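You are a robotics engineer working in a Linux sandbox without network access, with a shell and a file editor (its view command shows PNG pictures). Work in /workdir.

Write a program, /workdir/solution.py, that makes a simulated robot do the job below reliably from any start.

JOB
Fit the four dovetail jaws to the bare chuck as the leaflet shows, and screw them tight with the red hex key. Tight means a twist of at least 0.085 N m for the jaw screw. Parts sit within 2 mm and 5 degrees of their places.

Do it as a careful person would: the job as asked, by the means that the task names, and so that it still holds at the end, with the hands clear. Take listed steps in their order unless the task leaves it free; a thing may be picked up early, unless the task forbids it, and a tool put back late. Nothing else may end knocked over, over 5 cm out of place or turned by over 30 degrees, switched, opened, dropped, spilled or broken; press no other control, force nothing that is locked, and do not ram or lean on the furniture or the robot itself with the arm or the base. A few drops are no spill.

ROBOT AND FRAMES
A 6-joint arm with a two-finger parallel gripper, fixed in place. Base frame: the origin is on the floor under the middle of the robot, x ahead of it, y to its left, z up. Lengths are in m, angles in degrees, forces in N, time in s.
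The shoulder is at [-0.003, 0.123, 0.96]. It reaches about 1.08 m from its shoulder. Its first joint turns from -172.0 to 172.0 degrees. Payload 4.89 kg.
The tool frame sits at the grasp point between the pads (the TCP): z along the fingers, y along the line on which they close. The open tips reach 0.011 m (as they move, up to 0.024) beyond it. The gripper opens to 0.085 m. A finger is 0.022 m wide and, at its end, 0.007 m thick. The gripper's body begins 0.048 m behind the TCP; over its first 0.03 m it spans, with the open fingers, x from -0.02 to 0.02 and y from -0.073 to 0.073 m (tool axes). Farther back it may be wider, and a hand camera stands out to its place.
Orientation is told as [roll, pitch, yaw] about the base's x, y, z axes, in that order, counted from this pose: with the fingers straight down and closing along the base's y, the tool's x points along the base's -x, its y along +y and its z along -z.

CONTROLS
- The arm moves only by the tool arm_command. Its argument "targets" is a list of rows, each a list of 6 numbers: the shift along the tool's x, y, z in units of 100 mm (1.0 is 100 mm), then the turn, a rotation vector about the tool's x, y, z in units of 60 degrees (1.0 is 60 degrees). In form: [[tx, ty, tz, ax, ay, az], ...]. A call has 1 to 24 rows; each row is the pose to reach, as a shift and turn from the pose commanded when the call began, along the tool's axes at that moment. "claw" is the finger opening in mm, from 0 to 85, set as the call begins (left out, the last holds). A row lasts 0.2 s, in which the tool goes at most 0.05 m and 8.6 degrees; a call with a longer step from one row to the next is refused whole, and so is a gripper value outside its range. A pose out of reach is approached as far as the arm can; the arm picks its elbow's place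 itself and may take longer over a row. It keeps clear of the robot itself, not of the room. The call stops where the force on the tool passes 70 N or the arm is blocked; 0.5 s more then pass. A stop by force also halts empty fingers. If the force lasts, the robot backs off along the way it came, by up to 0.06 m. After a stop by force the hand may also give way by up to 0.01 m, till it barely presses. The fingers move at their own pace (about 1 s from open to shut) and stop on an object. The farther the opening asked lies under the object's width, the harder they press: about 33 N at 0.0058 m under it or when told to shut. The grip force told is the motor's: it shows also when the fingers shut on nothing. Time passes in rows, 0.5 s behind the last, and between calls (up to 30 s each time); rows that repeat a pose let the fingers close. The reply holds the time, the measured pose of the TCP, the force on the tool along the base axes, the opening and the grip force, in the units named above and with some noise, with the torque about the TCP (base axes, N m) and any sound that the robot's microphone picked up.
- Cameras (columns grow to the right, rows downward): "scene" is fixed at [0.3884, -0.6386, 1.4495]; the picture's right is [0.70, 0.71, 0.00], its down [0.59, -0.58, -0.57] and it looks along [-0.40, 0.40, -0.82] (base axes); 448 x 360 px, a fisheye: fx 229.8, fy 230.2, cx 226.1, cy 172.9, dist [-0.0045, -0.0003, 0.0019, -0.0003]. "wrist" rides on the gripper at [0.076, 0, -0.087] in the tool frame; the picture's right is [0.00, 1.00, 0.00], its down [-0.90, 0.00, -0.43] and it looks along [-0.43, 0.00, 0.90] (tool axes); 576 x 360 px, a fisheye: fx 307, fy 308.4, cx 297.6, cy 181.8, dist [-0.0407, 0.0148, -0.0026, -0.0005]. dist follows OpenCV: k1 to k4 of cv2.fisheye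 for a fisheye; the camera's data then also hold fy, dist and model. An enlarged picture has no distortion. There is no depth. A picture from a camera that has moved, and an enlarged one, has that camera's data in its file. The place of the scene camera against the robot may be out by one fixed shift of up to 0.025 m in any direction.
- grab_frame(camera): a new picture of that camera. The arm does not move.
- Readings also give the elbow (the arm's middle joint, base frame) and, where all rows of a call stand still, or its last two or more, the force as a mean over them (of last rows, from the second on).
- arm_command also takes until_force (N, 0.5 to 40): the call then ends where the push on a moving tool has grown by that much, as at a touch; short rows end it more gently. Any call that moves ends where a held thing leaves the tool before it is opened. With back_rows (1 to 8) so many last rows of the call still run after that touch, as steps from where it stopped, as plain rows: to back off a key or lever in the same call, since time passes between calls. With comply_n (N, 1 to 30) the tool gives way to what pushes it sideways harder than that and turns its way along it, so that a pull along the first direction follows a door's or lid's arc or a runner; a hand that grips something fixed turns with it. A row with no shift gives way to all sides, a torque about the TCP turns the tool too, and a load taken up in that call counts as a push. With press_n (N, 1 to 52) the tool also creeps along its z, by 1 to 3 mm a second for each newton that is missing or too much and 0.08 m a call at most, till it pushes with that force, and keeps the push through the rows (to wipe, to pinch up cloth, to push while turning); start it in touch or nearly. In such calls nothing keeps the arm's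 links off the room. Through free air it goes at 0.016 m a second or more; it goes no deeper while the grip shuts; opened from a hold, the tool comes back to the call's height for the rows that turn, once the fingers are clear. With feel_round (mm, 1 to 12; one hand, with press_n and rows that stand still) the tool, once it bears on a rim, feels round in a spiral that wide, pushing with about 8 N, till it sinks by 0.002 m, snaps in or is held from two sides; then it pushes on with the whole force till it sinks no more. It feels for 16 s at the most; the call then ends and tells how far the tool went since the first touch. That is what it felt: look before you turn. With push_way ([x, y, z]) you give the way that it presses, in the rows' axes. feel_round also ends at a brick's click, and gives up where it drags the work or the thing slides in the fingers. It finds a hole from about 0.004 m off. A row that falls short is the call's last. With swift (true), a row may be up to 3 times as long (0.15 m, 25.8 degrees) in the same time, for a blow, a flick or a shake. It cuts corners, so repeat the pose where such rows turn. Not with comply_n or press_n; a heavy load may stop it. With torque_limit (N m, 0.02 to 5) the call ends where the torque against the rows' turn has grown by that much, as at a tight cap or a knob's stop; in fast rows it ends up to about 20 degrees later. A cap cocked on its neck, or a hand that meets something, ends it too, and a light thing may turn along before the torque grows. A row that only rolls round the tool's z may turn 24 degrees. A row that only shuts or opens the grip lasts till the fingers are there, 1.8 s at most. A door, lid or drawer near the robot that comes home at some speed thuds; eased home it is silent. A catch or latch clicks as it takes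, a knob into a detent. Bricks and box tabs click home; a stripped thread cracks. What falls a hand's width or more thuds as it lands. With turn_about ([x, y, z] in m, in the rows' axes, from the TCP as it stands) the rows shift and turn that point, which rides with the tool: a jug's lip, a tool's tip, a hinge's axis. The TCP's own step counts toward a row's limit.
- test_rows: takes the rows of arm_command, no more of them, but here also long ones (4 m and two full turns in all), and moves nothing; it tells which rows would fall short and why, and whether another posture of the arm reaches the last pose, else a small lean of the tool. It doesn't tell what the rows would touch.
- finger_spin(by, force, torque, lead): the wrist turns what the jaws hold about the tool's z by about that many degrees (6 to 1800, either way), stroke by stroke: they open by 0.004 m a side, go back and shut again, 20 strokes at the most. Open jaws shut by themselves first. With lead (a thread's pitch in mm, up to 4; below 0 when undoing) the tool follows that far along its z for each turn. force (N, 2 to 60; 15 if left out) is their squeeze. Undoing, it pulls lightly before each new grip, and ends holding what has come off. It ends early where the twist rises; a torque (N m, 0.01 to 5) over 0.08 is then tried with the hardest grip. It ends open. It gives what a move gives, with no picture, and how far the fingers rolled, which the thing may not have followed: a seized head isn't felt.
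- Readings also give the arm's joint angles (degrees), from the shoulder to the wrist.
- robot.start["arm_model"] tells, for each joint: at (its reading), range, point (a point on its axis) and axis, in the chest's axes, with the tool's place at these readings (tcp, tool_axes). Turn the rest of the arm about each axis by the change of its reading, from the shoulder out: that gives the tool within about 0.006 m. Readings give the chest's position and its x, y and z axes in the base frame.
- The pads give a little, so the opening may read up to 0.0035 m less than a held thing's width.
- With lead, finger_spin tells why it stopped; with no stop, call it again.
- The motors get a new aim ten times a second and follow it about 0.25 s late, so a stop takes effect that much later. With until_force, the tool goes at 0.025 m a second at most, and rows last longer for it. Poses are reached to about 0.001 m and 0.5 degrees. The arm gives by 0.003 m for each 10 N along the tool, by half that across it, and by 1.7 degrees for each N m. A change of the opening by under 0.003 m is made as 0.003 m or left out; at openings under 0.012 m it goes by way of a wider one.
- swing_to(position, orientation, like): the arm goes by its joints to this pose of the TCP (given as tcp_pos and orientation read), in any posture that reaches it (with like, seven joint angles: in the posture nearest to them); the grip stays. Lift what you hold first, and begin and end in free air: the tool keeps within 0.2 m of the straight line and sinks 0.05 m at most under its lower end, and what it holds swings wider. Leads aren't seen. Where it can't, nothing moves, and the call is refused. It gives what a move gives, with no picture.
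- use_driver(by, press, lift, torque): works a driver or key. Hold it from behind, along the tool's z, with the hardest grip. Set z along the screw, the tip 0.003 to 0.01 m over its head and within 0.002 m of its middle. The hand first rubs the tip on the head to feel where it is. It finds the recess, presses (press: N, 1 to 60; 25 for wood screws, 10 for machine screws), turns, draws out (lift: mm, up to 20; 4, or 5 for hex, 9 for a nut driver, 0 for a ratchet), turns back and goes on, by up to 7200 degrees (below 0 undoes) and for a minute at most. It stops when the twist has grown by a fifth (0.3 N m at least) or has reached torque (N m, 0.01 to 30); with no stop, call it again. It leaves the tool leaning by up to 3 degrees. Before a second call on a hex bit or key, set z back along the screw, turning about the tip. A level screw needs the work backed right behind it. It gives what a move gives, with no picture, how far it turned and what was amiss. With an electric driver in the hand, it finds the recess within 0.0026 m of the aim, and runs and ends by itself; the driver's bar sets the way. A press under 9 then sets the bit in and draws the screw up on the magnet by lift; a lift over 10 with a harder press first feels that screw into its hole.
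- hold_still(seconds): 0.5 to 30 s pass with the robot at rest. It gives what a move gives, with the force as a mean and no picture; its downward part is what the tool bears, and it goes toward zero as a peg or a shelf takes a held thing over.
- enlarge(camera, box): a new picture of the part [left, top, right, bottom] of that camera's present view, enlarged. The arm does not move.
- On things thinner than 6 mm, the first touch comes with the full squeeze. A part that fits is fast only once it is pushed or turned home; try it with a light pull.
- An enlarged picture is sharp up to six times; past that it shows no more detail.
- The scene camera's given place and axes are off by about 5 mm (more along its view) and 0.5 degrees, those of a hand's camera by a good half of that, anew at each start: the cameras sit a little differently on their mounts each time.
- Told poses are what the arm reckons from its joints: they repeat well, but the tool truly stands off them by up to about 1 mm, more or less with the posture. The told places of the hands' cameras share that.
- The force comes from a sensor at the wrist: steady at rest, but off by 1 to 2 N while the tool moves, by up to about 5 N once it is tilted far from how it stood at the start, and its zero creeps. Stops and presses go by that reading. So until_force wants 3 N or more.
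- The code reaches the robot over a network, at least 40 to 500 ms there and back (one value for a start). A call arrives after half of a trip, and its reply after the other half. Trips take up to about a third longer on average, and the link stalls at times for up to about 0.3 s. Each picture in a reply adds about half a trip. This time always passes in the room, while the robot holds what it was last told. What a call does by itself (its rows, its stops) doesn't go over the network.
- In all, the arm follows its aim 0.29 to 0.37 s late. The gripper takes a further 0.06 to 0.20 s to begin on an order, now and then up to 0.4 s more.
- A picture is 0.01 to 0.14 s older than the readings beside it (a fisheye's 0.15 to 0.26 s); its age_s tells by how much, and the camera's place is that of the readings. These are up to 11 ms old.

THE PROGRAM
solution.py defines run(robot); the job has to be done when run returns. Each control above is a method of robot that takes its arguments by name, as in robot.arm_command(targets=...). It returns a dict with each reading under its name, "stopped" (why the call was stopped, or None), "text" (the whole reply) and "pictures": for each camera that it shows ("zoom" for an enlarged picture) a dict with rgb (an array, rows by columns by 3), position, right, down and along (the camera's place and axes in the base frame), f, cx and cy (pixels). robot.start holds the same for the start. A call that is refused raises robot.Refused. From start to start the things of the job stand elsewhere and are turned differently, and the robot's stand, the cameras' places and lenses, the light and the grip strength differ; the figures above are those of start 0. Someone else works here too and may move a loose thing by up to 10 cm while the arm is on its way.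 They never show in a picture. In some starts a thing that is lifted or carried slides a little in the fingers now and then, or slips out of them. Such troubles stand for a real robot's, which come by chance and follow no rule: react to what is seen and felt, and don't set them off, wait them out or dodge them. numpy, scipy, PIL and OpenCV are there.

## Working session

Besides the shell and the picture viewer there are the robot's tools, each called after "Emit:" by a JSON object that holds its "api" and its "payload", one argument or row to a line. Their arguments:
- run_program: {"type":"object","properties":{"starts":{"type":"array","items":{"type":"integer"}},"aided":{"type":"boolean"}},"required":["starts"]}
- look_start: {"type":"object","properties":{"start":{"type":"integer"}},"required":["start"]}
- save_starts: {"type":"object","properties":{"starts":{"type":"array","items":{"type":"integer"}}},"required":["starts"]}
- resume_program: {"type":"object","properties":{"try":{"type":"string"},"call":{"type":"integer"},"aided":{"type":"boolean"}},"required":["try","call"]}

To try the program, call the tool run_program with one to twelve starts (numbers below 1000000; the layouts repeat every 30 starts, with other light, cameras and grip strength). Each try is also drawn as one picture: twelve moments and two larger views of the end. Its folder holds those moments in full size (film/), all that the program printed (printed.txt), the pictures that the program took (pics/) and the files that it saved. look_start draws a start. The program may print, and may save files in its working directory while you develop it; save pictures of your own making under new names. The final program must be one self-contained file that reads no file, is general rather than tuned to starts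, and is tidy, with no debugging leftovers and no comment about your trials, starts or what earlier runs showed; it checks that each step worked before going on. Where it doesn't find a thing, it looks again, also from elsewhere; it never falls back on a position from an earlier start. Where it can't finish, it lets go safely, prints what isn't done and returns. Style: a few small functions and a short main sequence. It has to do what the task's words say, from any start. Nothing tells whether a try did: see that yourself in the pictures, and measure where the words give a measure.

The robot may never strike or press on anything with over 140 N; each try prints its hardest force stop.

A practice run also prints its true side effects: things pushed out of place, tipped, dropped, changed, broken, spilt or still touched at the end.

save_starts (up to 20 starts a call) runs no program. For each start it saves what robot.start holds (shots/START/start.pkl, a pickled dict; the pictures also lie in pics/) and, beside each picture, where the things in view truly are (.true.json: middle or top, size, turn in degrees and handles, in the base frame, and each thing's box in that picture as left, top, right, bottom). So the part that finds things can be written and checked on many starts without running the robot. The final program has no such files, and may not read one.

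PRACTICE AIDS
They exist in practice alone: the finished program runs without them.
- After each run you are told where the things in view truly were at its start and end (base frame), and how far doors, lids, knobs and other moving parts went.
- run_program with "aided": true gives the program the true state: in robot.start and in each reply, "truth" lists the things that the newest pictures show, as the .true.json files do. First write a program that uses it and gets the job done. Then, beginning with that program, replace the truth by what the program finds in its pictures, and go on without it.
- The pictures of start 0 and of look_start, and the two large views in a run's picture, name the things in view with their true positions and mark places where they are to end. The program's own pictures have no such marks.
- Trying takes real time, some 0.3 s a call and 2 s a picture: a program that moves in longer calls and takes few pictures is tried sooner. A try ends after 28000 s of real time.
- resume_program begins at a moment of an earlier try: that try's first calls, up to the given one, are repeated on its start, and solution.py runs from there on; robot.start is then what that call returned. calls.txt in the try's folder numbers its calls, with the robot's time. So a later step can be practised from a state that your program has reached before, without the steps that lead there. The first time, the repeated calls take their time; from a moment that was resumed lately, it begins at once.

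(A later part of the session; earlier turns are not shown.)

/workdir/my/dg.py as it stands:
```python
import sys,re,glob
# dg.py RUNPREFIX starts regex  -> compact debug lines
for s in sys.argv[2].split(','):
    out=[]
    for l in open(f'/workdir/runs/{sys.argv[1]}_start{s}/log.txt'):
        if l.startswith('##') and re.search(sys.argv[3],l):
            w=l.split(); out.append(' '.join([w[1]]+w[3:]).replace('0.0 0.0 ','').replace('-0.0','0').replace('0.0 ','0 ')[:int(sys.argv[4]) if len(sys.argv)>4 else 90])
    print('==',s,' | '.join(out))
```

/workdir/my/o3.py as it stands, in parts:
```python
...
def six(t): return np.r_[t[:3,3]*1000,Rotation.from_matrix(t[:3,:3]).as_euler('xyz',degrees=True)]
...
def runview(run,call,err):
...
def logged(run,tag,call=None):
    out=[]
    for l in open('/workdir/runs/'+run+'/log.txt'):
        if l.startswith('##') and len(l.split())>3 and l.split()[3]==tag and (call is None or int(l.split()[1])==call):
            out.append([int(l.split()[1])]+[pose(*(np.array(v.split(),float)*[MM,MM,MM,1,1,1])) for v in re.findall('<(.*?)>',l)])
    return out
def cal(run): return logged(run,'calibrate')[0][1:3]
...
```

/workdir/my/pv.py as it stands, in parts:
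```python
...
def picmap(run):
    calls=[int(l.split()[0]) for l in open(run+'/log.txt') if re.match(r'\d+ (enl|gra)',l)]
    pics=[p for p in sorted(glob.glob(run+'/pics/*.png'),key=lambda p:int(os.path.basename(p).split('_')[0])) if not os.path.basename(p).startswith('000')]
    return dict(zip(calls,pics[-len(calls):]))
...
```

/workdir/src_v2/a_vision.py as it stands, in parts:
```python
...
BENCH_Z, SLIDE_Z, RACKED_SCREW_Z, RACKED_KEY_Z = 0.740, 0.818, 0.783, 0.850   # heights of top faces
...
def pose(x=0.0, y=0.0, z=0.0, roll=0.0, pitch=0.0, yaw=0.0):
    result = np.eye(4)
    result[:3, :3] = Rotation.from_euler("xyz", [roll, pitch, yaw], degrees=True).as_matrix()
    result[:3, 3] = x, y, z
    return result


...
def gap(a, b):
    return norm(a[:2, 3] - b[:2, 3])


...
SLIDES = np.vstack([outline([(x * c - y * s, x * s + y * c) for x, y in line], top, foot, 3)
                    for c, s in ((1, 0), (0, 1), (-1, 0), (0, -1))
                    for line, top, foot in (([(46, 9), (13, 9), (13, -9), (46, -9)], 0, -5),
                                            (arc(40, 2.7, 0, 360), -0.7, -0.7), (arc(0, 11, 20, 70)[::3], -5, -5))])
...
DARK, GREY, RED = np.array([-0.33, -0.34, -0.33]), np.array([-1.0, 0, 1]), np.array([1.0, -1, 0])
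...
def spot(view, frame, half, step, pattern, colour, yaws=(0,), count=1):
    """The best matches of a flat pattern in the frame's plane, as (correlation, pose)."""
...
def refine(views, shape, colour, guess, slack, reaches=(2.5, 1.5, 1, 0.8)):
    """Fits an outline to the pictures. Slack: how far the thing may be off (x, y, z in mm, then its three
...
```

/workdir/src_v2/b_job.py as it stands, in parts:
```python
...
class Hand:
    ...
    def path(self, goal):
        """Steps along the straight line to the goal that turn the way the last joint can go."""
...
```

```bash
cd /workdir && cat src/z_debug.py && cat my/e1.py && cat my/o3.py && cat my/mkstate.py my/mkcal.py && ls my runs* 2>/dev/null | head -80
```

```text
# ================= development only
_LOG = open("log.txt", "w")
_T = [0.0, 0]


def _fmt(a):
    if isinstance(a, np.ndarray) and a.shape == (4, 4):
        return "<" + " ".join(f"{v:.1f}" for v in np.r_[a[:3, 3] * 1000, Rotation.from_matrix(a[:3, :3]).as_euler("xyz", degrees=True)]) + ">"
    if isinstance(a, (float, np.floating)):
        return f"{a:.3f}"
    if isinstance(a, (tuple, list, np.ndarray)):
        return "(" + " ".join(_fmt(v) for v in a) + ")"
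    return str(a)


def dbg(*a):
    _LOG.write(f"## {_T[1]} t{_T[0]:.0f} " + " ".join(_fmt(v) for v in a) + "\n"); _LOG.flush()


class _Spy:
    def __init__(s, r):
        s._r = r; s.start = r.start; s.Refused = r.Refused

    def __getattr__(s, name):
        def call(**kw):
            rep = getattr(s._r, name)(**kw); _T[1] += 1
            k = {a: b for a, b in kw.items() if a != "targets"}
            if "targets" in kw: k["n"] = len(kw["targets"])
            line = f"{_T[1]} {name[:3]} {k}"
            if "tcp_pos" in rep:
                _T[0] = rep["time"]
                line += f" t{rep['time']:.1f} p{rep['tcp_pos']} o{rep['orientation']} F{rep['wrist_force']} T{rep['wrist_torque']} w{rep['grip_width']} g{rep['grasp_force']} j6 {rep['joint angles'][-1]}"
                extra = [l for l in rep["text"].split("\n") if not l.startswith(("time", "tcp_pos", "orientation", "wrist_", "grip_w", "grasp_f", "joint", "elbow", "chest", "truth"))]
                if extra: line += " !! " + " | ".join(extra)
            elif rep.get("truth"):
                line += " " + "; ".join(f"{t['name'].split()[-1]} {t['centre']} y{t['yaw']} t{t['tilt']} z{t['foot_top_z']}" for t in rep["truth"]
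                                        if "centre" in t and t["name"] in ("dovetail jaw", "jaw screw", "red hex key", "screw rack"))
            _LOG.write(line + "\n"); _LOG.flush()
            return rep
        return call


_run = run


def run(robot):
    import traceback
    try:
        _run(_Spy(robot))
    except Exception:
        dbg(traceback.format_exc()); print(traceback.format_exc()[-600:])

def tip_of(hand, bench):
    bench.travel(pose(*placed(bench.frame, (-0.09, 0.11, 0.975)), yaw=heading(-hand.pose[:, 0])) @ DOWN, 0.975)
    frame = hand.pose @ pose(z=0.098, roll=180)
    view = hand.look(frame[:3, 3], 0.025)
    score, guess = spot(view, frame, 0.022, 0.00025, tip_pattern, np.array([-1., 0, 0]))[0]
    tip, share, _ = refine([view], TIP, DARK, guess, (1, 1), (1, 0.6))
    tip = placed(inv(hand.pose), tip[:3, 3])
    dbg("tip", score, share, tip * 1000)
    return tip if score > 0.8 else np.array([-0.005, 0, 0.098])


def put_back(hand, bench, home, tip, hole):
    lean = pose(pitch=-np.degrees(np.arctan2(tip[0], tip[2])))
    goal = home @ lean
    goal[:3, 3] += hole - placed(goal, tip)
    bench.travel(raised(goal, 0.024), 0.975)
    hand.look(placed(hand.pose, tip), 0.02)
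    hand.aim(raised(goal, 0.012), 0.098)
    hand.touch(raised(goal, -0.03), 4, 0.098)
    dbg("key touch", inv(goal) @ hand.pose)
    if hand.pose[2, 3] > goal[2, 3] - 0.015:
        hand.press(6, feel_round=4)
        dbg("key felt", inv(goal) @ hand.pose)
    hand.grip(30)
    hand.lift(0.05)


def exp(robot):
    hand = Hand(robot); hand.camera_error = STATE["error"]
    bench = Bench(hand, STATE["chuck"]); bench.key, bench.left, bench.leaflet = STATE["key"], STATE["left"], STATE["leaflet"]
    for hole, press in zip(STATE["holes"], PRESS):
        home = take_key(hand, bench)
        view = hand.look(placed(hand.pose, (0, 0, 0.11)), 0.025)
        g = pose(*bench.key[:2, 3], 0.770)
        sc, g = spot(view, g, 0.01, 0.00025, lambda x, y: head_pattern(x * 1.6, y * 1.6), DARK)[0]
        dbg("rack hole", sc, inv(bench.key) @ g)
        top = 0.836
        for n in range(5):
            tip = tip_of(hand, bench)
            above = pose(*hole[:2, 3], top, yaw=heading(bench.frame[:, 0])) @ DOWN @ pose(*-tip)
            bench.travel(raised(above, 0.015), 0.975)
            hand.aim(raised(above, 0.010), 0.098)
            hand.touch(raised(above, -0.008), 3, 0.098)
            dbg("head touch", (hand.pose[2, 3] - 0.098) * 1000)
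            hand.lift(0.005)
            hand.look(placed(hand.pose, tip), 0.02)
            reply = hand.note(robot.use_driver(by=2000, press=press, lift=5, torque=0.15))
            hand.look(placed(hand.pose, tip), 0.02)
            hand.move(hand.pose @ pose(z=-0.02))
            if reply["stopped"]:
                break
        put_back(hand, bench, home, tip_of(hand, bench), g[:3, 3])
    bench.overview(-0.1)


_run = exp
import sys; sys.path.insert(0,'/workdir/my'); sys.path.insert(0,'/workdir/src')
from show import D,mont,load,pickle,glob
from a_vision import *
import a_vision
from pv import picmap
import re,time
np.set_printoptions(suppress=True,precision=2,linewidth=200)
def six(t): return np.r_[t[:3,3]*1000,Rotation.from_matrix(t[:3,:3]).as_euler('xyz',degrees=True)]
_c={}
def runview(run,call,err):
    run='/workdir/runs/'+run
    if run not in _c:
        rows=[]
        for l in open(run+'/log.txt'):
            k=re.match(r'(\d+) .* p(\[.*?\]) o(\[.*?\]) .* w([\d.]+) g',l)
            if k: rows.append((int(k[1]),pose(*eval(k[2]),*eval(k[3]))@DOWN,float(k[4])*1000))
        _c[run]=(picmap(run),rows)
    m,rows=_c[run]; _,tool,w=[r for r in rows if r[0]<call][-1]
    return View(load(m[call]),tool,w,err)
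def logged(run,tag,call=None):
    out=[]
    for l in open('/workdir/runs/'+run+'/log.txt'):
        if l.startswith('##') and len(l.split())>3 and l.split()[3]==tag and (call is None or int(l.split()[1])==call):
            out.append([int(l.split()[1])]+[pose(*(np.array(v.split(),float)*[MM,MM,MM,1,1,1])) for v in re.findall('<(.*?)>',l)])
    return out
def cal(run): return logged(run,'calibrate')[0][1:3]
def draw(view,thing,solid,creases=True,gain=None,crop=None,col=(0,255,0),im=None):
    if im is None:
        rgb=view.lens['rgb']; im=np.clip(rgb[:,:,::-1]*(gain or 115/max(60,rgb.mean())),0,255).astype(np.uint8).copy()
    P=placed(thing,solid.edges(placed(inv(thing),view.pose[:3,3]),creases)[0]); ok=view.unhidden(P)
    u,v=pixels(view.lens,placed(inv(view.pose),P))
    for a,b,o in zip(u,v,ok): cv2.circle(im,(int(a*16),int(b*16)),14,col if o else (0,0,255),-1,cv2.LINE_AA,4)
    if crop:
        h=int(max(np.ptp(u),np.ptp(v))*crop); a,b=int((u.max()+u.min())/2),int((v.max()+v.min())/2)
        im=im[max(0,b-h):b+h,max(0,a-h):a+h]
    return im
import sys,pickle,numpy as np
# mkstate.py RUN -> prints python source of the state
d=pickle.load(open(f'/workdir/runs/{sys.argv[1]}/state.pkl','rb'))
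def f(v):
    if isinstance(v,np.ndarray): return f"np.array({v.tolist()})"
    if isinstance(v,(list,tuple)): return "["+",".join(f(x) for x in v)+"]"
    return repr(float(v)) if isinstance(v,(np.floating,float)) else repr(v)
print("STATE={"+",".join(f"{k!r}:{f(v)}" for k,v in d.items())+"}")
import sys; sys.path.insert(0,'/workdir/my')
from t7 import logged
ch,err=logged(sys.argv[1],'calibrate')[0][:2]
print(f"CHUCK=np.array({ch.tolist()})\nERROR=np.array({err.tolist()})")
my:
cal.pkl
cal2.py
collect.py
dg.py
e1.py
e2.py
geo1.py
geo2.py
geo3.py
lg.py
lib0.py
mkcal.py
mkstate.py
mont0.png
mont1.png
monts.png
o3.py
off.py
poses.pkl
pv.py
show.py
t1.py
t10.py
t11.py
t2.py
t3.py
t4.py
t5.py
t6.py
t7.py
t8.py
t9.py
tools.py
v.png
v2.png
v3.png
x.npy

runs:
002_start1
003_start0
004_start0
005_start0
006_start0
007_start0
008_start0
009_start1
009_start10
009_start13
009_start15
009_start16
009_start17
009_start19
009_start2
009_start3
009_start5
009_start7
009_start9
010_start1
011_start1
012_start10
012_start13
012_start15
012_start16
012_start17
012_start2
012_start3
012_start5
012_start7
012_start9
013_start5
014_start0
014_start1
014_start13
014_start2
014_start3
014_start5
014_start7
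014_start9
```

View /workdir/start0/pics/000_scene.png

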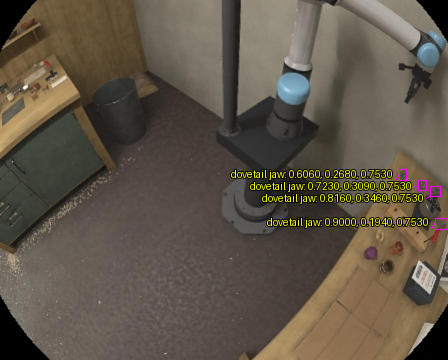

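```bash
cd /workdir && ls shots | tr '\n' ' '; ls runs/014_start0 runs/014_start0/pics | head -40; cat my/show.py my/pv.py my/t10.py my/t11.py; nproc; python3 my/dg.py 014 0 '.' 200 | head -70
```

```text
0 1 10 11 12 13 14 15 16 17 18 19 2 3 4 5 6 7 8 9 runs/014_start0:
calls.txt
film
film.png
log.txt
pics
printed.txt
solution.py
state.pkl

runs/014_start0/pics:
000_scene.json
000_scene.png
000_wrist.json
000_wrist.png
002_wrist.json
002_wrist.png
003_zoom.json
003_zoom.png
006_zoom.json
006_zoom.png
008_zoom.json
008_zoom.png
010_zoom.json
010_zoom.png
013_zoom.json
013_zoom.png
017_zoom.json
017_zoom.png
021_wrist.json
021_wrist.png
022_zoom.json
022_zoom.png
023_zoom.json
023_zoom.png
024_zoom.json
024_zoom.png
025_zoom.json
025_zoom.png
026_zoom.json
import sys; sys.path.insert(0,'/workdir/my')
from tools import *
import pickle
def D(s):
    p={0:'runs/005_start0',1:'runs/011_start1'}.get(s,f'runs/012_start{s}')
    return pickle.load(open('/workdir/'+p+'/data.pkl','rb'))
import sys,re,os,glob
sys.path.insert(0,'/workdir/my')
from tools import *
def picmap(run):
    calls=[int(l.split()[0]) for l in open(run+'/log.txt') if re.match(r'\d+ (enl|gra)',l)]
    pics=[p for p in sorted(glob.glob(run+'/pics/*.png'),key=lambda p:int(os.path.basename(p).split('_')[0])) if not os.path.basename(p).startswith('000')]
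    return dict(zip(calls,pics[-len(calls):]))
def rundir(r): return glob.glob('/workdir/runs/'+r+'*')[0] if not '_' in r else '/workdir/runs/'+r
if __name__=='__main__':
    # pv.py cols size run:a-b run:c,d
    cols,size=int(sys.argv[1]),int(sys.argv[2]); ims=[]
    for spec in sys.argv[3:]:
        r,cs=spec.split(':'); m=picmap(rundir(r))
        for c in cs.split(','):
            a,b=(c.split('-')*2)[:2] if '-' in c else (c,c)
            for k in m:
                if int(a)<=k<=int(b):
                    im=cv2.imread(m[k]); im=np.clip(im*(110/max(60,im.mean())),0,255).astype(np.uint8); cv2.putText(im,f"{r.split('start')[-1]}:{k}",(4,26),0,0.9,(0,255,255),2); ims.append(im)
    mont(ims,'/workdir/my/v.png',cols=cols,size=size)
from o3 import *
import inspect
from multiprocessing import Pool
ch,err=cal('014_start2'); R='017_start2'
pj,pk=pickle.load(open('poses.pkl','rb'))
sets=[([runview(R,c,err) for c in (5,9,13,17,25,28)],pj,(2,2,2,3,3,3))]
vs=[runview(R,c,err) for c in (44,48,52)]
for y in (-90,90,0): sets.append((vs,ch@pose(z=-.003,yaw=y),(1,1,0,0,0,1)))
for s in (0,5,9,13):
    r=f'014_start{s}'; c2,e2=cal(r)
    L=logged(r,'seated')
    for i,y in enumerate((-90,90,0,180)):
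        sets.append(([runview(r,L[i][0],e2),runview(r,L[4+i][0],e2)],c2@pose(z=-.003,yaw=y),(1,1,0,0,0,1)))
ksets=[([runview(R,c,err) for c in (31,34,37,40)],pk,(2,2,2,2,2,2))]
def score(args):
    fn,kw=args; S=globals()[fn](**kw); tot=[]
    for vs,g,sl in (sets if fn=='jaw_solid' else ksets):
        f=refine(vs,S,None,g,sl,(1.2,.8))
        m=[]
        for v in vs:
            p,w,r,n=trace(v,f.pose,S,None,.8*MM); cam=inv(f.pose)@v.pose
            d=np.sum((p-cam[:3,3])*unit(np.cross(r@cam[:3,:3].T,w)),1)/MM
            m.append(np.exp(-(d/.25)**2).sum()/n)
        tot+=m*(2 if len(vs)>2 else 1)
    return np.mean(tot)
if __name__=='__main__':
  with Pool() as P:
    for fn in ('key_solid','jaw_solid'):
        kw={k:v.default for k,v in inspect.signature(globals()[fn]).parameters.items()}
        for it,steps in enumerate(((-2,-1,-.5,0,.5,1,2),(-.6,-.3,0,.3,.6),(-.15,0,.15))):
            for k in kw:
                sc=P.map(score,[(fn,{**kw,k:kw[k]+d}) for d in steps]); kw[k]=round(kw[k]+steps[int(np.argmax(sc))],2)
            print(fn,round(max(sc),3),kw,flush=True)
from o3 import *
import itertools
ims=[]
L=[('014_start0',271,0),('014_start5',258,0),('014_start7',304,0),('014_start9',293,0),('013_start5',350,0),('013_start5',395,0)]+[('015_start0',c,'014_start0') for c in (15,60,142,157,222,237)]
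for R,c,src in L:
    ch,err=cal(src or R); v=runview(R,c,err); t=time.time()
    held=pose(z=-.008)@DOWN
    fits=[refine([v],KEY,None,v.tool@pose(z=z*MM,pitch=p)@held,(3,1,3,.5,3,.5),(3,2,1,.8)) for z in (0,4,8) for p in (-2,2,6)]
    fits.sort(key=lambda f:-f.share); f=fits[0]
    print(R,c,np.array([f.share for f in fits[:4]]),six(inv(v.tool)@f.pose@pose(z=-.008)@DOWN),'tip',placed(inv(v.tool)@f.pose,(0,0,-.106))*1000,round(time.time()-t,1))
    ims.append(draw(v,f.pose,KEY))
mont(ims,'v.png',cols=6,size=300)
2
== 0 3 find_chuck 0.826 0.847 <783.2 170.6 818.0 -0.1> | 14 calibrate 0.810 <781.2 174.7 818.0 -0.1> <-2.1 1.3 2.3 0 0 0> | 17 limits 0.264 (0.000 0.184) | 18 read_key 0.722 <817.7 10.1 850 84.6> | 19 read_jaw (0.330 0.800 0.810 0.340) <757.5 313.9 740 -171.4> | 20 read_jaw (0.250 0.250 0.970 0.960) <813.4 380.1 740 -83.4> | 21 read_jaw (0.240 0.990 0.250 0.280) <921.5 167.1 740 127.6> | 22 read_jaw (0.240 0.200 0.190 0.210) <904.6 -135.9 740 65.1> | 25 read_jaw (0.920 0.270 0.340 0.920) <574.2 270.5 740 -4.4> | 25 plan 1.032 <813.4 380.1 740 -83.4> 24 0 (16.088 9.517 0.728) | 30 read_jaw (0.270 0.360 0.830 0.850) <812.4 380 740 -83.2> | 38 held_jaw 0.963 <-1.1 1.1 0.2 0.2 0 -1.3> <813.0 380.9 840.3 0.2 0.1 -84.5> | 43 held_jaw 0.857 <0.1 -0.2 0.3 0.1 0 -0.1> <780.6 176.6 854.7 -0.2 -0.1 -90.2> | 50 touch <0 -0.5 -3.8 0.2 -0.1 0.1> | 51 felt <1.1 -0.5 0 0.8 -0.8 0.0> | 52 pressed <0.9 -0.3 0.4 0.9 -1.0 0.1> | 55 seated 0.822 <0.2 -0.8 1.1 0.1 0.1 0.6> | 55 plan 1.361 <574.2 270.5 740 -4.4> 24 0 (13.763 108.177 0.490) | 59 read_jaw (0.880 0.340 0.230 0.880) <573.7 270.7 740 -4.5> | 67 held_jaw 0.926 <-0.6 -0.4 0.2 -0.3 0 0.7> <572.8 270.4 839.9 -0.3 0.1 -3.9> | 71 held_jaw 0.877 <-0.2 -0.7 0.1 -0.2 0.1 -0.1> <781.5 173.9 855.9 0.1 0 90.1> | 76 touch <0.3 0.5 -2.8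 0 0.2 -0.2> | 77 felt <0.9 -0.5 1.9 -2.3 -0.9 -1.6> | 78 pressed <0.8 -0.3 2.1 -2.4 -1.1 -1.7> | 81 seated 0.873 <-0.2 0.2 1.2 -0.4 0.5 0.7> | 81 plan 1.319 <757.5 313.9 740 -171.4> 24 0 (14.401 95.849 0.633) | 85 read_jaw (0.270 0.850 0.840 0.280) <757.3 314.2 740 -171.5> | 93 held_jaw 0.873 <-1.4 0.1 0.2 0.1 0 -0.5> <758.5 313.6 840.2 0.1 0.1 -171.9> | 98 held_jaw 0.897 <1.2 0 0.3 0.2 0.1 0.5> <781.4 175.1 855.3 0.4 0 0.3> | 104 touch <0 0 -0.6 0.4 -0.1 0.1> | 105 pressed <0.1 0.3 -0.1 0.7 -0.1 0.1> | 108 seated 0.814 <0 -0.5 1.7 0.7 0.5 0> | 108 plan 1.500 <921.5 167.1 740 127.6> 24 0 (3.558 146.000 0.759) | 114 read_jaw (0.280 0.880 0.170 0.310) <921.3 167.6 740 127.8> | 122 held_jaw 0.855 <-1.5 -0.4 0.4 0.2 0 0.9> <922.4 166.6 839.9 0.2 0.1 128.7> | 127 held_jaw 0.825 <-0.6 0.5 0.2 0.2 0 -0.3> <783.2 174.3 855.2 -0.1 0.1 179.8> | 134 touch <-0.2 0.7 -4.8 0.2 -0.2 -0.3> | 135 felt <1.3 0.2 2.7 1.5 0 1.4> | 136 pressed <1.3 0.2 2.7 1.4 0 1.3> | 139 seated 0.831 <0 -0.8 0.7 0.6 0.2 1.1> | 142 limits 0.264 (0.000 0.184) | 143 read_key 0.711 <818.1 11.8 850 84.5> | 145 seated 0.941 <0.1 -0.2 1.0 0.2 0.8 0.3> | 145 hole <40.1 0 11.0 0.4> | 149 read_screw 0.733 0.958 <627.2 31.1 783.0 174.5> | 157 held_screw 0.800 <-0.2 -0.4 0.3 0> | 161 held_screw 0.800 <0.6 0.7 -0 0> | 167 touch <0.7 0.1 0.9 0 -0.4 -0.3> | 168 felt <0.2 1.6 7.2 0.6 -0.2 0.7> | 171 read_screw 0.650 0.833 <781.1 136.0 835.8 -89.7> | 175 seated 0.983 <0 0.1 1.5 0.2 1.1 0.7> | 175 hole <39.9 0.6 11.0 0.8> | 179 read_screw 0.749 0.958 <673.3 26.2 783.0 174.5> | 187 held_screw 0.700 <-0.2 -0.3 0.2 0> | 191 held_screw 0.500 <0.9 -0.3 -0.1 0 0.3 0.0> | 197 touch <-0.4 -0.3 7.4 -0.3 0.3 0.0> | 200 read_screw 0.536 0.750 <781.1 214.8 836.1 90.7> | 203 seated 0.839 <-1.0 0.5 2.1 0 0.5 -0.2> | 203 hole <39.8 0.5 11.0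 0.1> | 207 read_screw 0.776 0.958 <718.8 22.1 783.0 -5.5> | 214 held_screw 0.950 <0 0.3 -0.2 0> | 218 held_screw 1.000 <0.1 0.3 -0.2 0.0> | 224 touch <0.1 -0.5 7.9 -0.2 0.1 0.0> | 227 read_screw 0.835 0.750 <819.9 175.0 836.1 0> | 230 seated 0.941 <0 -0.4 1.2 0.5 0.8 0.9> | 230 hole <39.8 0.1 11.0 1.1> | 234 read_screw 0.754 0.958 <764.8 17.1 783.0 174.5> | 242 held_screw 0.750 <0.3 -0.5 -0.2 0> | 246 held_screw 0.800 <-0.3 -0 0.3 0.0> | 252 touch <0.3 0.4 8.1 0.1 -0.1 0.1> | 255 read_screw 0.658 0.875 <741.3 174.8 837.0 -179.0> | 259 key plan (0.312 1.709 1.709 3.105 3.105 4.501 4.502 5.897 5.898 0.288 1.684 1.684 3.080 3.080 4.476 4.477 5.872 5.873) (-9.213 86.257 0.658) | 263 read_key 0.944 <818.2 11.9 850 84.1> | 272 key back <0.2 0.2 0.1 -0>
```

```bash
cd /workdir && cat my/tools.py | head -40; python3 - <<'E'
import sys; sys.path.insert(0,'my')
from pv import *
ims=[]
for s in (0,2,5,13):
    r=f'/workdir/runs/014_start{s}'; m=picmap(r)
    ks=[k for k in m if 'wrist' in m[k]]
    print(s,ks)
    for k in (ks[2],ks[-1]):
        ims.append(cv2.imread(m[k]))
rows=[np.hstack(ims[i:i+2]) for i in range(0,8,2)]
cv2.imwrite('my/v.png',np.vstack(rows))
E
```

```text
import json,cv2,numpy as np,glob,sys
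sys.path.insert(0,'/workdir/my')
from lib0 import *
def load(path):
    c=json.load(open(path[:-4]+'.json'))
    for k in('position','right','down','along','dist'):
        if k in c: c[k]=np.array(c[k])
    c['rgb']=cv2.imread(path)[:,:,::-1].copy(); return c
def mont(paths,out,cols=3,size=576,flip=False,gain=1.0):
    ims=[]
    for p in paths:
        im=cv2.imread(p) if isinstance(p,str) else p
        if flip: im=im[::-1,::-1]
        s=size/max(im.shape[:2]); im=cv2.resize(im,None,fx=s,fy=s,interpolation=cv2.INTER_CUBIC if s>1 else cv2.INTER_AREA)
        im=np.clip(im*gain,0,255).astype(np.uint8)
        if isinstance(p,str): cv2.putText(im,p.split('/')[-1][:-4],(3,14),0,0.5,(0,255,255),1)
        ims.append(im)
    H=max(i.shape[0] for i in ims); t=[]
    for im in ims:
        o=np.zeros((H,size,3),np.uint8); o[:im.shape[0],:im.shape[1]]=im[:H,:size]; t.append(o)
    while len(t)%cols: t.append(t[0]*0)
    cv2.imwrite(out,np.vstack([np.hstack(t[i:i+cols]) for i in range(0,len(t),cols)]))
0 [2, 17, 24, 142, 259, 278]
2 [2, 17, 34, 39, 55, 60, 164, 169, 173, 175, 178, 180, 181, 183, 187, 189, 192, 194, 195, 197, 201, 203, 206, 208]
5 [2, 17, 24, 134, 246, 265]
13 [2, 17, 151, 265, 284]
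```

View /workdir/my/v.png

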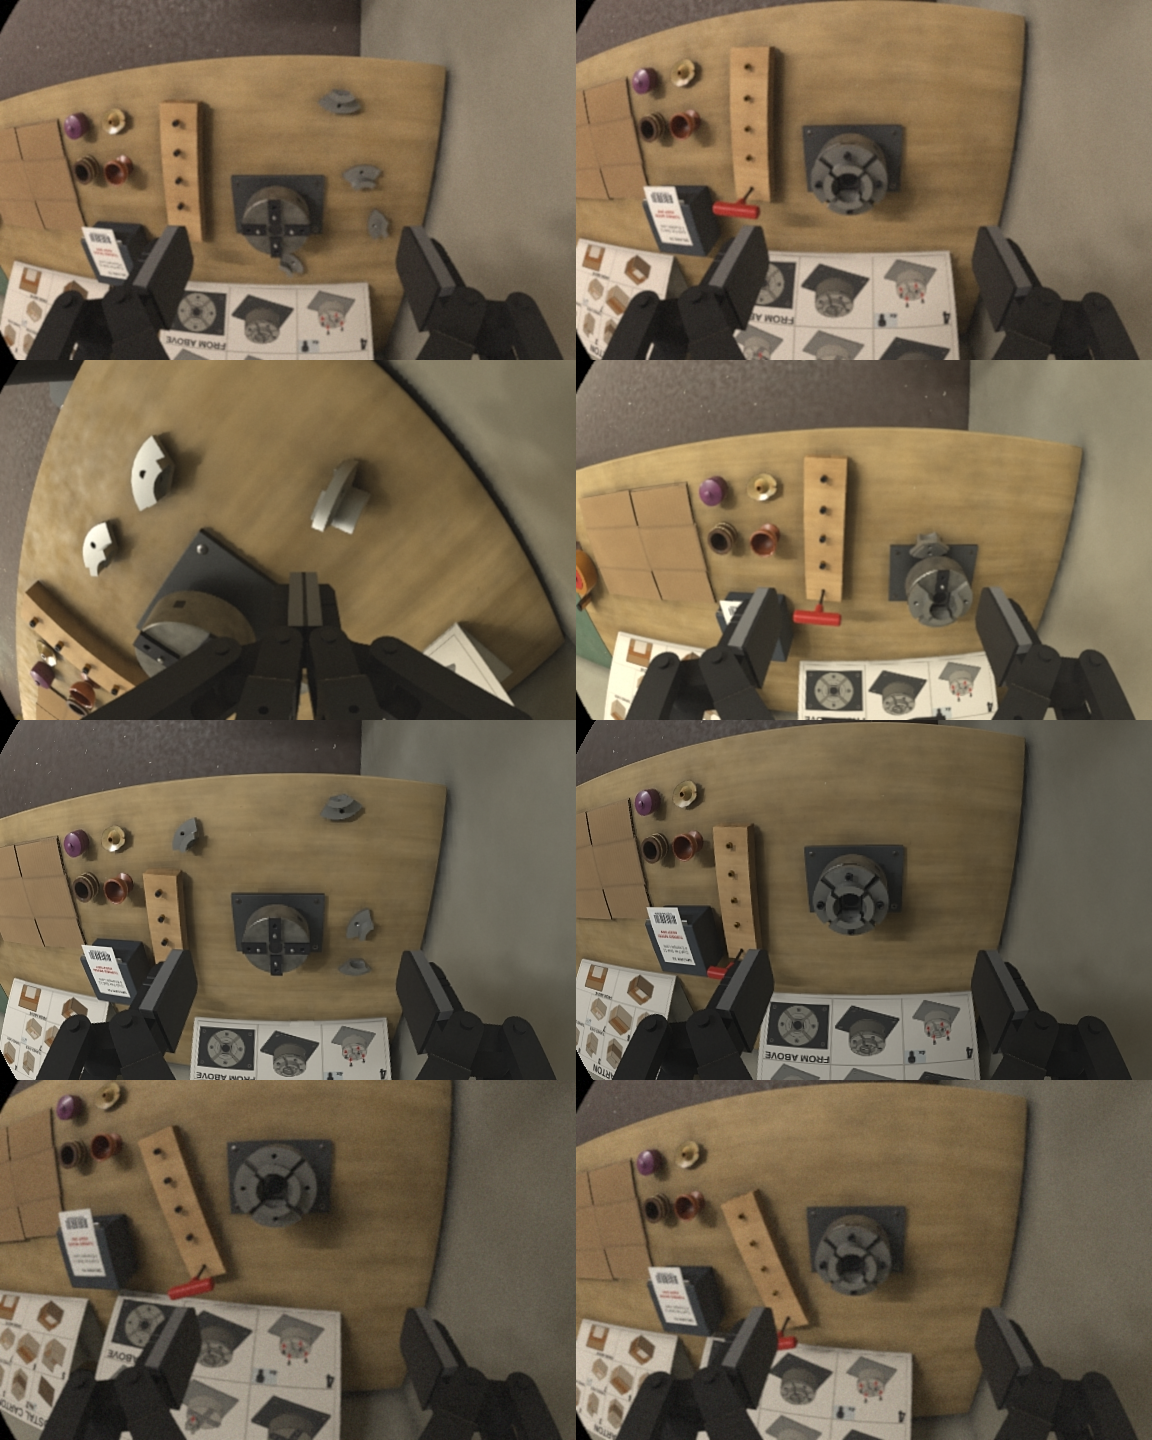

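```bash
cd /workdir && grep -n -B3 "left the tool" runs/014_start{1,2}/log.txt | cut -c1-260 | sed 's/runs.014_//' ; python3 my/dg.py 014 7,3,9 'pressed|touch|felt|held_' 200
```

```text
start1/log.txt-78-60 arm {'n': 2} t77.6 p[0.7144, 0.2215, 0.8044] o[0.0, -0.1, -4.0] F[0.0, -0.2, 0.3] T[0.02, -0.02, 0.02] w0.024 g0.1 j6 11.5
start1/log.txt-79-61 arm {'until_force': 8, 'n': 3} t79.5 p[0.7141, 0.2208, 0.7789] o[0.0, -0.1, -4.0] F[0.3, -0.2, 0.0] T[0.03, 0.02, 0.01] w0.024 g0.0 j6 11.5
start1/log.txt-80-62 arm {'claw': 0, 'n': 1} t80.8 p[0.714, 0.221, 0.7791] o[0.1, -0.1, -4.0] F[0.0, 0.6, 0.4] T[0.05, -0.01, 0.01] w0.0128 g26.8 j6 11.4 !! mean force: [0.25, 0.23, 0.29]
start1/log.txt:81:63 arm {'n': 6} t82.4 p[0.7138, 0.2211, 0.8706] o[0.0, -0.1, -4.0] F[0.0, 0.0, -0.6] T[0.0, -0.01, -0.01] w0.0 g21.1 j6 11.5 !! stopped in row 5: the held thing left the tool; the commanded pose is now the measured one
start1/log.txt:82:## 63 t82 MISHAP stopped in row 5: the held thing left the tool; the commanded pose is now the measured one
--
start1/log.txt-182-140 arm {'n': 2} t185.2 p[0.4853, 0.3071, 0.802] o[-0.1, -31.9, 45.1] F[1.2, 0.5, -0.3] T[-0.03, 0.12, 0.06] w0.024 g0.0 j6 -27.7
start1/log.txt-183-141 arm {'until_force': 8, 'n': 3} t187.1 p[0.4953, 0.3181, 0.7808] o[-0.2, -31.9, 45.1] F[1.2, 0.6, 0.1] T[-0.09, 0.13, 0.06] w0.024 g0.1 j6 -26.6
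start1/log.txt-184-142 arm {'claw': 0, 'n': 1} t188.4 p[0.4954, 0.318, 0.7812] o[-0.2, -32.0, 45.1] F[1.7, 0.0, 1.3] T[-0.06, 0.09, 0.04] w0.0128 g27.2 j6 -26.6 !! mean force: [1.28, 0.15, 0.48]
start1/log.txt:185:143 arm {'n': 7} t190.3 p[0.4962, 0.3177, 0.8791] o[-0.2, -32.0, 45.2] F[0.7, 0.7, -0.3] T[-0.07, 0.07, 0.01] w0.0 g22.4 j6 -26.7 !! stopped in row 6: the held thing left the tool; the commanded pose is now the measured one
start1/log.txt:186:## 143 t190 MISHAP stopped in row 6: the held thing left the tool; the commanded pose is now the measured one
--
start2/log.txt-40-30 arm {'n': 2} t41.9 p[0.776, 0.2178, 0.8035] o[0.1, 0.0, -49.5] F[-0.2, 0.2, -0.6] T[-0.02, -0.03, -0.01] w0.0243 g0.1 j6 56.1
start2/log.txt-41-31 arm {'until_force': 8, 'n': 3} t43.9 p[0.777, 0.217, 0.7789] o[0.1, 0.0, -49.5] F[-0.7, 0.2, -0.2] T[-0.02, -0.13, 0.01] w0.0243 g0.1 j6 56.0
start2/log.txt-42-32 arm {'claw': 0, 'n': 1} t45.3 p[0.7769, 0.217, 0.7789] o[-0.4, 0.2, -49.5] F[-1.0, -0.7, 0.1] T[0.02, -0.06, 0.0] w0.0127 g32.9 j6 56.1 !! mean force: [-0.81, -0.31, 0.04]
start2/log.txt:43:33 arm {'n': 7} t47.2 p[0.7767, 0.2175, 0.8791] o[-0.3, 0.2, -49.5] F[0.1, -0.1, -1.0] T[0.01, 0.02, -0.04] w0.0 g23.7 j6 56.1 !! stopped in row 7: the held thing left the tool; the commanded pose is now the measured one
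start2/log.txt:44:## 33 t47 MISHAP stopped in row 7: the held thing left the tool; the commanded pose is now the measured one
--
start2/log.txt-211-160 arm {'n': 2} t248.9 p[0.6636, 0.0653, 0.8033] o[0.0, -0.1, -1.8] F[-0.4, -0.3, -0.2] T[0.07, -0.06, -0.04] w0.0505 g0.1 j6 -4.8
start2/log.txt-212-161 arm {'until_force': 8, 'n': 3} t250.9 p[0.6624, 0.064, 0.7791] o[0.0, -0.1, -1.8] F[-0.1, 0.5, -0.6] T[-0.05, -0.02, 0.01] w0.0505 g0.1 j6 -4.9
start2/log.txt-213-162 arm {'claw': 0, 'n': 1} t252.5 p[0.6624, 0.0641, 0.7792] o[0.0, -0.1, -2.0] F[-1.1, 0.8, -0.5] T[-0.11, -0.18, 0.02] w0.0373 g32.9 j6 -4.7 !! mean force: [-0.88, 0.5, -0.49]
start2/log.txt:214:163 arm {'n': 6} t254.4 p[0.6626, 0.0644, 0.8794] o[0.0, -0.2, -2.0] F[-0.5, -0.4, -0.7] T[0.07, -0.06, -0.04] w0.0024 g1.2 j6 -4.7 !! stopped in row 6: the held thing left the tool; the commanded pose is now the measured one
start2/log.txt:215:## 163 t254 MISHAP stopped in row 6: the held thing left the tool; the commanded pose is now the measured one
== 7 37 held_jaw 0.942 <-1.8 0.4 -0.3 0.2 0 0.5> <290.5 572.1 840.2 0.2 0.1 56.8> | 41 held_jaw 0.857 <-0.2 -1.1 0.1 0.1> <497.2 675.7 855.6 -0.2 0.2 -45.0> | 48 touch <0.4 0.3 0.1 0.2 -0.2 0.1> | 49 pressed <0.4 0.5 0.2 0.4 -0.3 0.2> | 64 held_jaw 0.945 <-1.8 -0.4 -0.3 -0.1 0.1 0.3> <437.7 588.2 839.2 -0.1 0.2 -94.4> | 68 held_jaw 0.845 <1.2 0.4 0.2 -0.2 0.1 -0.2> <498.0 674.4 855.3 -0.2 0.1 134.5> | 75 touch <0.4 0.2 -3.2 -0.4 -0.1 -0.2> | 76 felt <0.5 0.5 0.9 -1.1 -2.0 -1.0> | 77 pressed <0.2 0.3 1.4 -1.3 -2.1 -1.0> | 112 held_jaw 0.870 <-1.2 1.2 -0.2 0.1 0 -0.7> <209.9 656.1 839.4 0.1 0.2 -12.8> | 116 held_jaw 0.821 <0.5 1.7 0.2 0 0.1 -4.6> <497.6 675.7 854.7 -0.4 0.1 40.3> | 123 touch <-0.1 -0.1 -2.1 0 0.1 0.1> | 124 felt <-1.7 0.2 3.1 1.0 0.4 0.9> | 125 pressed <-1.7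 0.2 3.1 1.2 0.4 0.9> | 157 held_jaw 0.927 <-1.2 0.1 0 0.2 0 0.7> <409.5 532.6 840.1 0.2 0.1 -132.5> | 161 held_jaw 0.929 <0.2 -0.2 0.1 0.2 0.1 0.2> <499.0 676.1 854.7 0.2 0 -135.0> | 168 touch <-0.2 -0.6 -0.1 0 -0.2 -0.3> | 169 pressed <-0.1 -0.4 0.3 0.1 -0.3 -0.2> | 190 held_screw 0.800 <0.7 -0.3 0 0 0.3 0> | 194 held_screw 0.900 <-0.5 0.1 0 0 0.5 0> | 200 touch <-0.8 0.2 7.6 -0.2 -0.1 0.1> | 219 held_screw 0.750 <0 -0.5 -0.4 0> | 223 held_screw 0.400 <1.0 -0.1 0 0 -0.2 0.0> | 229 touch <-1.7 0.7 6.0 0 -0.2 0.1> | 247 held_screw 0.950 <-0.2 0.6 0 0 -0.3 0.0> | 251 held_screw 0.950 <0.2 0.1 -0.3 0.0> | 257 touch <0 -0.1 6.4 -0.2 -0.2 0.3> | 275 held_screw 0.650 <-0.5 -0.3 0 0 0.3 0.0> | 279 held_screw 0.700 <0.2 0 0 0 0.2 0> | 285 touch <-0.5 0 7.8 0.5 0.2 -0.2>
== 3 64 held_jaw 0.930 <-0.1 1.1 0.2 0.2 0 -1.9> <712.6 179.5 840.1 0.1 0 -121.1> | 68 held_jaw 0.875 <0.1 -0.2 0.4 0 0 0.1> <830.4 75.2 855.2 0.1 -0.1 -90.0> | 75 touch <-0.2 -0.1 -0.7 -0.4 -0.2 0.0> | 76 pressed <-0.2 0 -0.4 -0.2 -0.4 0.0> | 91 held_jaw 0.946 <-0.9 -0.6 0.1 -0.2 0 0.8> <692.7 -79.5 839.9 -0.2 0.1 101.9> | 95 held_jaw 0.845 <0.3 0 0.2 -0.2 0 -0.1> <830.7 74.4 855.6 -0.1 -0.1 89.8> | 102 touch <-0.2 0.4 -0.2 -0.1 -0.1 -0.3> | 103 pressed <-0.1 0.4 0 -0.2 -0.3 -0.3> | 118 held_jaw 0.929 <-0.4 0.6 0.2 0.2 0 -0.5> <842.1 255.9 840.3 0.2 0.1 -141.5> | 122 held_jaw 0.926 <-0.3 -1.4 0 0.2 0 0.2> <829.4 73.1 854.6 0.2 0.1 0.1> | 129 touch <-0.1 -0.2 -0.4 -0.1 -0.2 -0.1> | 130 pressed <-0.3 0.3 0.2 0.3 -0.2 0.0> | 182 held_jaw 0.873 <-0.9 0.9 0 -0.2 0 -1.7> <745.6 227.7 840.4 -0.3 0.1 166.9> | 186 held_jaw 0.873 <-0.1 -0.2 0.2 -0.1 0 0.1> <831.5 75.5 855.0 -0.1 -0.1 -179.9> | 193 touch <0.4 0.4 -4.3 0.3 0.1 -0.1> | 194 felt <-0.3 -0.7 0.9 -0.9 -0.4 -0.8> | 195 pressed <-0.3 -0.6 0.9 -0.9 -0.4 -0.8> | 218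 held_screw 0.900 <0.1 0.4 0 0 0.4 0> | 222 held_screw 0.700 <0.7 0 -0.2 0> | 228 touch <-0.1 0.4 7.3 0.1 -0.1 0.0> | 247 held_screw 0.700 <0.3 0.5 0 0 0.3 0> | 251 held_screw 0.600 <0.2 -0.1 0 0 0.1 0.0> | 257 touch <-0.3 -0.6 7.9 0.2 0 0.2> | 275 held_screw 0.950 <-0.5 -0.5 --0.3 0.0> | 279 held_screw 1.000 <0.3 -0.2 0 0 -0.3 0> | 284 touch <-0.3 0.1 7.8 0 0.3 -0.3> | 303 held_screw 0.800 <-0.4 0.3 0.3 0> | 308 held_screw 0.300 <0.7 -0.1 -0.1 0 0.3 0> | 314 touch <0.1 -0.1 8.2 -0.2 0 -0.1>
== 9 36 held_jaw 0.909 <-0.7 0.7 -0.3 0.1 0.1 -1.1> <567.7 206.1 839.7 0.1 0.2 -126.3> | 40 held_jaw 0.836 <0.2 -0.3 0 0.1 0.1 0.1> <729.4 174.6 854.9 0 0.2 -90.2> | 44 touch <-0.3 0.1 0.3 -0.2 0 0.0> | 45 pressed <-0.3 0.4 0.6 0.1 -0.1 0.1> | 60 held_jaw 0.893 <0.3 -0.2 -0.4 -0.1 0.1 0.1> <600.5 334.0 839.8 -0.1 0.2 -157.2> | 64 held_jaw 0.911 <-1.1 -0.2 0 -0.2 0 -0.2> <730 172.9 854.9 -0.2 -0.2 89.3> | 71 touch <-0.3 -0.1 0.2 -0.1 0.2 0.0> | 72 pressed <-0.4 -0.4 0.6 -0.4 0 -0.1> | 107 held_jaw 0.909 <-0.4 -0.8 -0.4 -0.1 0.1 1.2> <494.9 95.5 839.4 -0.1 0.2 -2.4> | 111 held_jaw 0.927 <-0.2 -0.2 -0.2 -0.2 0.1 0.1> <729.0 174.2 855.0 0.1 0.2 -0.3> | 118 touch <-0.1 -0.1 -2.3 -0.4 -0.3 0.1> | 119 felt <-0.3 -0.4 1.4 -2.3 0.4 -0.2> | 120 pressed <-0.3 -0.4 1.4 -2.4 0.5 -0.3> | 150 held_jaw 0.745 <-0.6 -0.1 0.1 -0.1 0.1 0.4> <563.9 134.6 840.1 -0.1 0.2 179.9> | 154 held_jaw 0.709 <-0.1 -0.3 0.1 -0.1 0.1 -0.1> <730.5 173.7 855.4 0 -0.2 179.3> | 159 touch <-0.2 0.7 -2.9 -0.3 0 -0.1> | 160 felt <-0.4 -0.7 1.1 -1.4 0.7 -2.0> | 161 pressed <-0.4 -0.6 1.2 -1.4 0.7 -2.0> | 182 held_screw 0.900 <0.1 0.4 0.4 0> | 186 held_screw 0.700 <0.5 -0.4 -0.3 0.0> | 192 touch <0.1 -0.6 7.8 0 -0.1 0.1> | 211 held_screw 0.900 <0 0.4 0 0 0.4 0.0> | 215 held_screw 0.400 <1.1 0 -0.1 0 0 0> | 221 touch <0.2 -1.0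 6.6 -0.1 -0.1 0.0> | 239 held_screw 0.850 <-0.1 -0.3 0 0 0.1 0> | 243 held_screw 1.000 <0.2 -0.3 -0.4 0> | 246 touch <0 -0.2 7.7 0.2 -0.1 -0.2> | 264 held_screw 0.900 <0 0.3 0.4 0> | 268 held_screw 0.550 <0.1 0.2 0 0 -0.3 0.0> | 274 touch <0.4 0.5 6.4 0 -0.2 0.1>
```

```bash
cd /workdir/my && cat > t12.py <<'E'
from o3 import *
S=(0,1,2,3,5,7,9,13)
def calls(run):
    return [(int(l.split()[0]),l.split()[1]) for l in open('/workdir/runs/'+run+'/log.txt') if re.match(r'\d+ (enl|gra)',l)]
for s in S:
    R=f'014_start{s}'; ch,err=cal(R); C=calls(R); t=time.time()
    v=runview(R,C[1][0],np.eye(4)); x,y,_=v.tool[:3,3]
    r=spot(v,pose(x,y,SLIDE_Z),0.9,0.003,SLIDES,DARK,[pose(yaw=a) for a in range(0,90,6)],count=3)
    print(s,'wide',[(round(float(a),2),round(gap(b,ch)*1000)) for a,b in r],round(time.time()-t,1))
    c=logged(R,'find_chuck')[-1][0]; v=runview(R,c,np.eye(4))
    sc,g=spot(v,r[0][1],0.03,0.001,SLIDES,DARK,[pose(yaw=a) for a in range(-6,7,2)])[0]
    f=refine([v],SLIDES,DARK,g,(5,5,0,0,0,3),(4,2.5,1.5,1)); print('   zoom',round(float(sc),2),round(f.share,2),six(inv(ch)@f.pose))
    cc=logged(R,'calibrate')[0][0]; vs=[runview(R,k,np.eye(4)) for k,_ in C if c<k<=cc]
    g=spot(vs[0],ch@pose(.005,.005),0.03,0.001,SLIDES,DARK,[pose(yaw=a) for a in range(-4,5)])[0][1]
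    for col in (DARK,None):
        f=refine(vs,SLIDES,col,g,(5,5,0,0,0,3,3,3,4,.4,.4,.4),(9,6,4,2.5,1.5,1,.8))
        print('   cal',len(vs),round(f.share,2),six(inv(ch)@f.pose),six(f.camera_error)-six(err),round(time.time()-t,1))
        for v in vs: v.pose=v.told
E
python3 t12.py
```

```text
0 wide [(0.71, 3), (0.45, 92), (0.38, 66)] 1.0
   zoom 0.56 0.75 [ 1.9  -4.03 -0.    0.    0.   -0.02]
   cal 5 0.76 [ 0.04 -0.    0.    0.    0.    0.01] [-0.37 -0.05  0.6  -0.02  0.01 -0.02] 1.5
   cal 5 0.79 [0.02 0.01 0.   0.   0.   0.01] [-0.35 -0.02  0.46 -0.02  0.02 -0.01] 1.8
1 wide [(0.68, 5), (0.45, 235), (0.43, 298)] 0.9
   zoom 0.55 0.74 [-2.3  -1.05 -0.    0.    0.    0.37]
   cal 5 0.75 [-0.01 -0.02  0.    0.    0.    0.01] [-0.36 -0.07  0.46 -0.01  0.01  0.03] 1.4
   cal 5 0.82 [-0.02 -0.02  0.    0.    0.    0.02] [-0.36 -0.08  0.41 -0.01  0.02  0.03] 1.7
2 wide [(0.43, 114), (0.26, 128), (0.15, 148)] 1.0
   zoom 0.25 0.04 [-77.58  85.18  -0.     0.     0.    55.94]
   cal 5 0.75 [ 0.02 -0.01  0.    0.    0.    0.  ] [-0.35  0.02  0.62  0.02 -0.    0.02] 1.5
   cal 5 0.75 [0.02 0.   0.   0.   0.   0.  ] [-0.29  0.02  0.5   0.02 -0.    0.02] 2.0
3 wide [(0.79, 6), (0.45, 838), (0.42, 493)] 1.0
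   zoom 0.53 0.72 [ 9.45  4.86 -0.    0.    0.    0.1 ]
   cal 5 0.74 [-0.01 -0.05  0.    0.    0.   -0.05] [-0.25 -0.    0.33 -0.04 -0.01 -0.04] 1.5
   cal 5 0.75 [-0.02 -0.04  0.    0.    0.   -0.05] [-0.24  0.01  0.24 -0.04  0.   -0.04] 2.5
5 wide [(0.68, 2), (0.35, 67), (0.29, 46)] 1.1
   zoom 0.59 0.76 [-0.57  0.64 -0.    0.    0.   -0.1 ]
   cal 5 0.74 [ 0.06 -0.04  0.    0.    0.   -0.02] [-0.18 -0.05  0.36 -0.01  0.05 -0.01] 1.6
   cal 5 0.74 [ 0.05 -0.04  0.    0.    0.   -0.02] [-0.14 -0.05  0.26 -0.01  0.05 -0.02] 2.1
7 wide [(0.4, 71), (0.3, 102), (0.3, 53)] 1.0
   zoom 0.32 0.06 [-73.36  27.06  -0.     0.     0.    42.65]
   cal 5 0.75 [ 0.03  0.03  0.    0.    0.   -0.01] [-0.31 -0.04  0.49  0.01  0.03 -0.01] 1.4
   cal 5 0.75 [ 0.01  0.04  0.    0.    0.   -0.  ] [-0.25 -0.    0.36  0.01  0.04 -0.  ] 1.9
9 wide [(0.73, 2), (0.34, 58), (0.33, 50)] 1.0
   zoom 0.6 0.74 [ 0.   -3.09 -0.    0.    0.    0.26]
   cal 5 0.74 [0.01 0.03 0.   0.   0.   0.04] [-0.33  0.02  0.49 -0.02  0.05  0.02] 1.5
   cal 5 0.75 [-0.01  0.04  0.    0.    0.    0.04] [-0.27  0.03  0.34 -0.02  0.06  0.03] 2.1
13 wide [(0.44, 111), (0.38, 92), (0.19, 109)] 1.0
   zoom 0.3 0.08 [-67.76  88.    -0.     0.     0.    54.87]
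   cal 5 0.76 [-0.01  0.03  0.    0.    0.   -0.06] [-0.33 -0.07  0.52  0.01  0.02  0.03] 1.5
   cal 5 0.84 [-0.03  0.03  0.    0.    0.   -0.06] [-0.28 -0.03  0.37  0.01  0.03  0.04] 2.0
```

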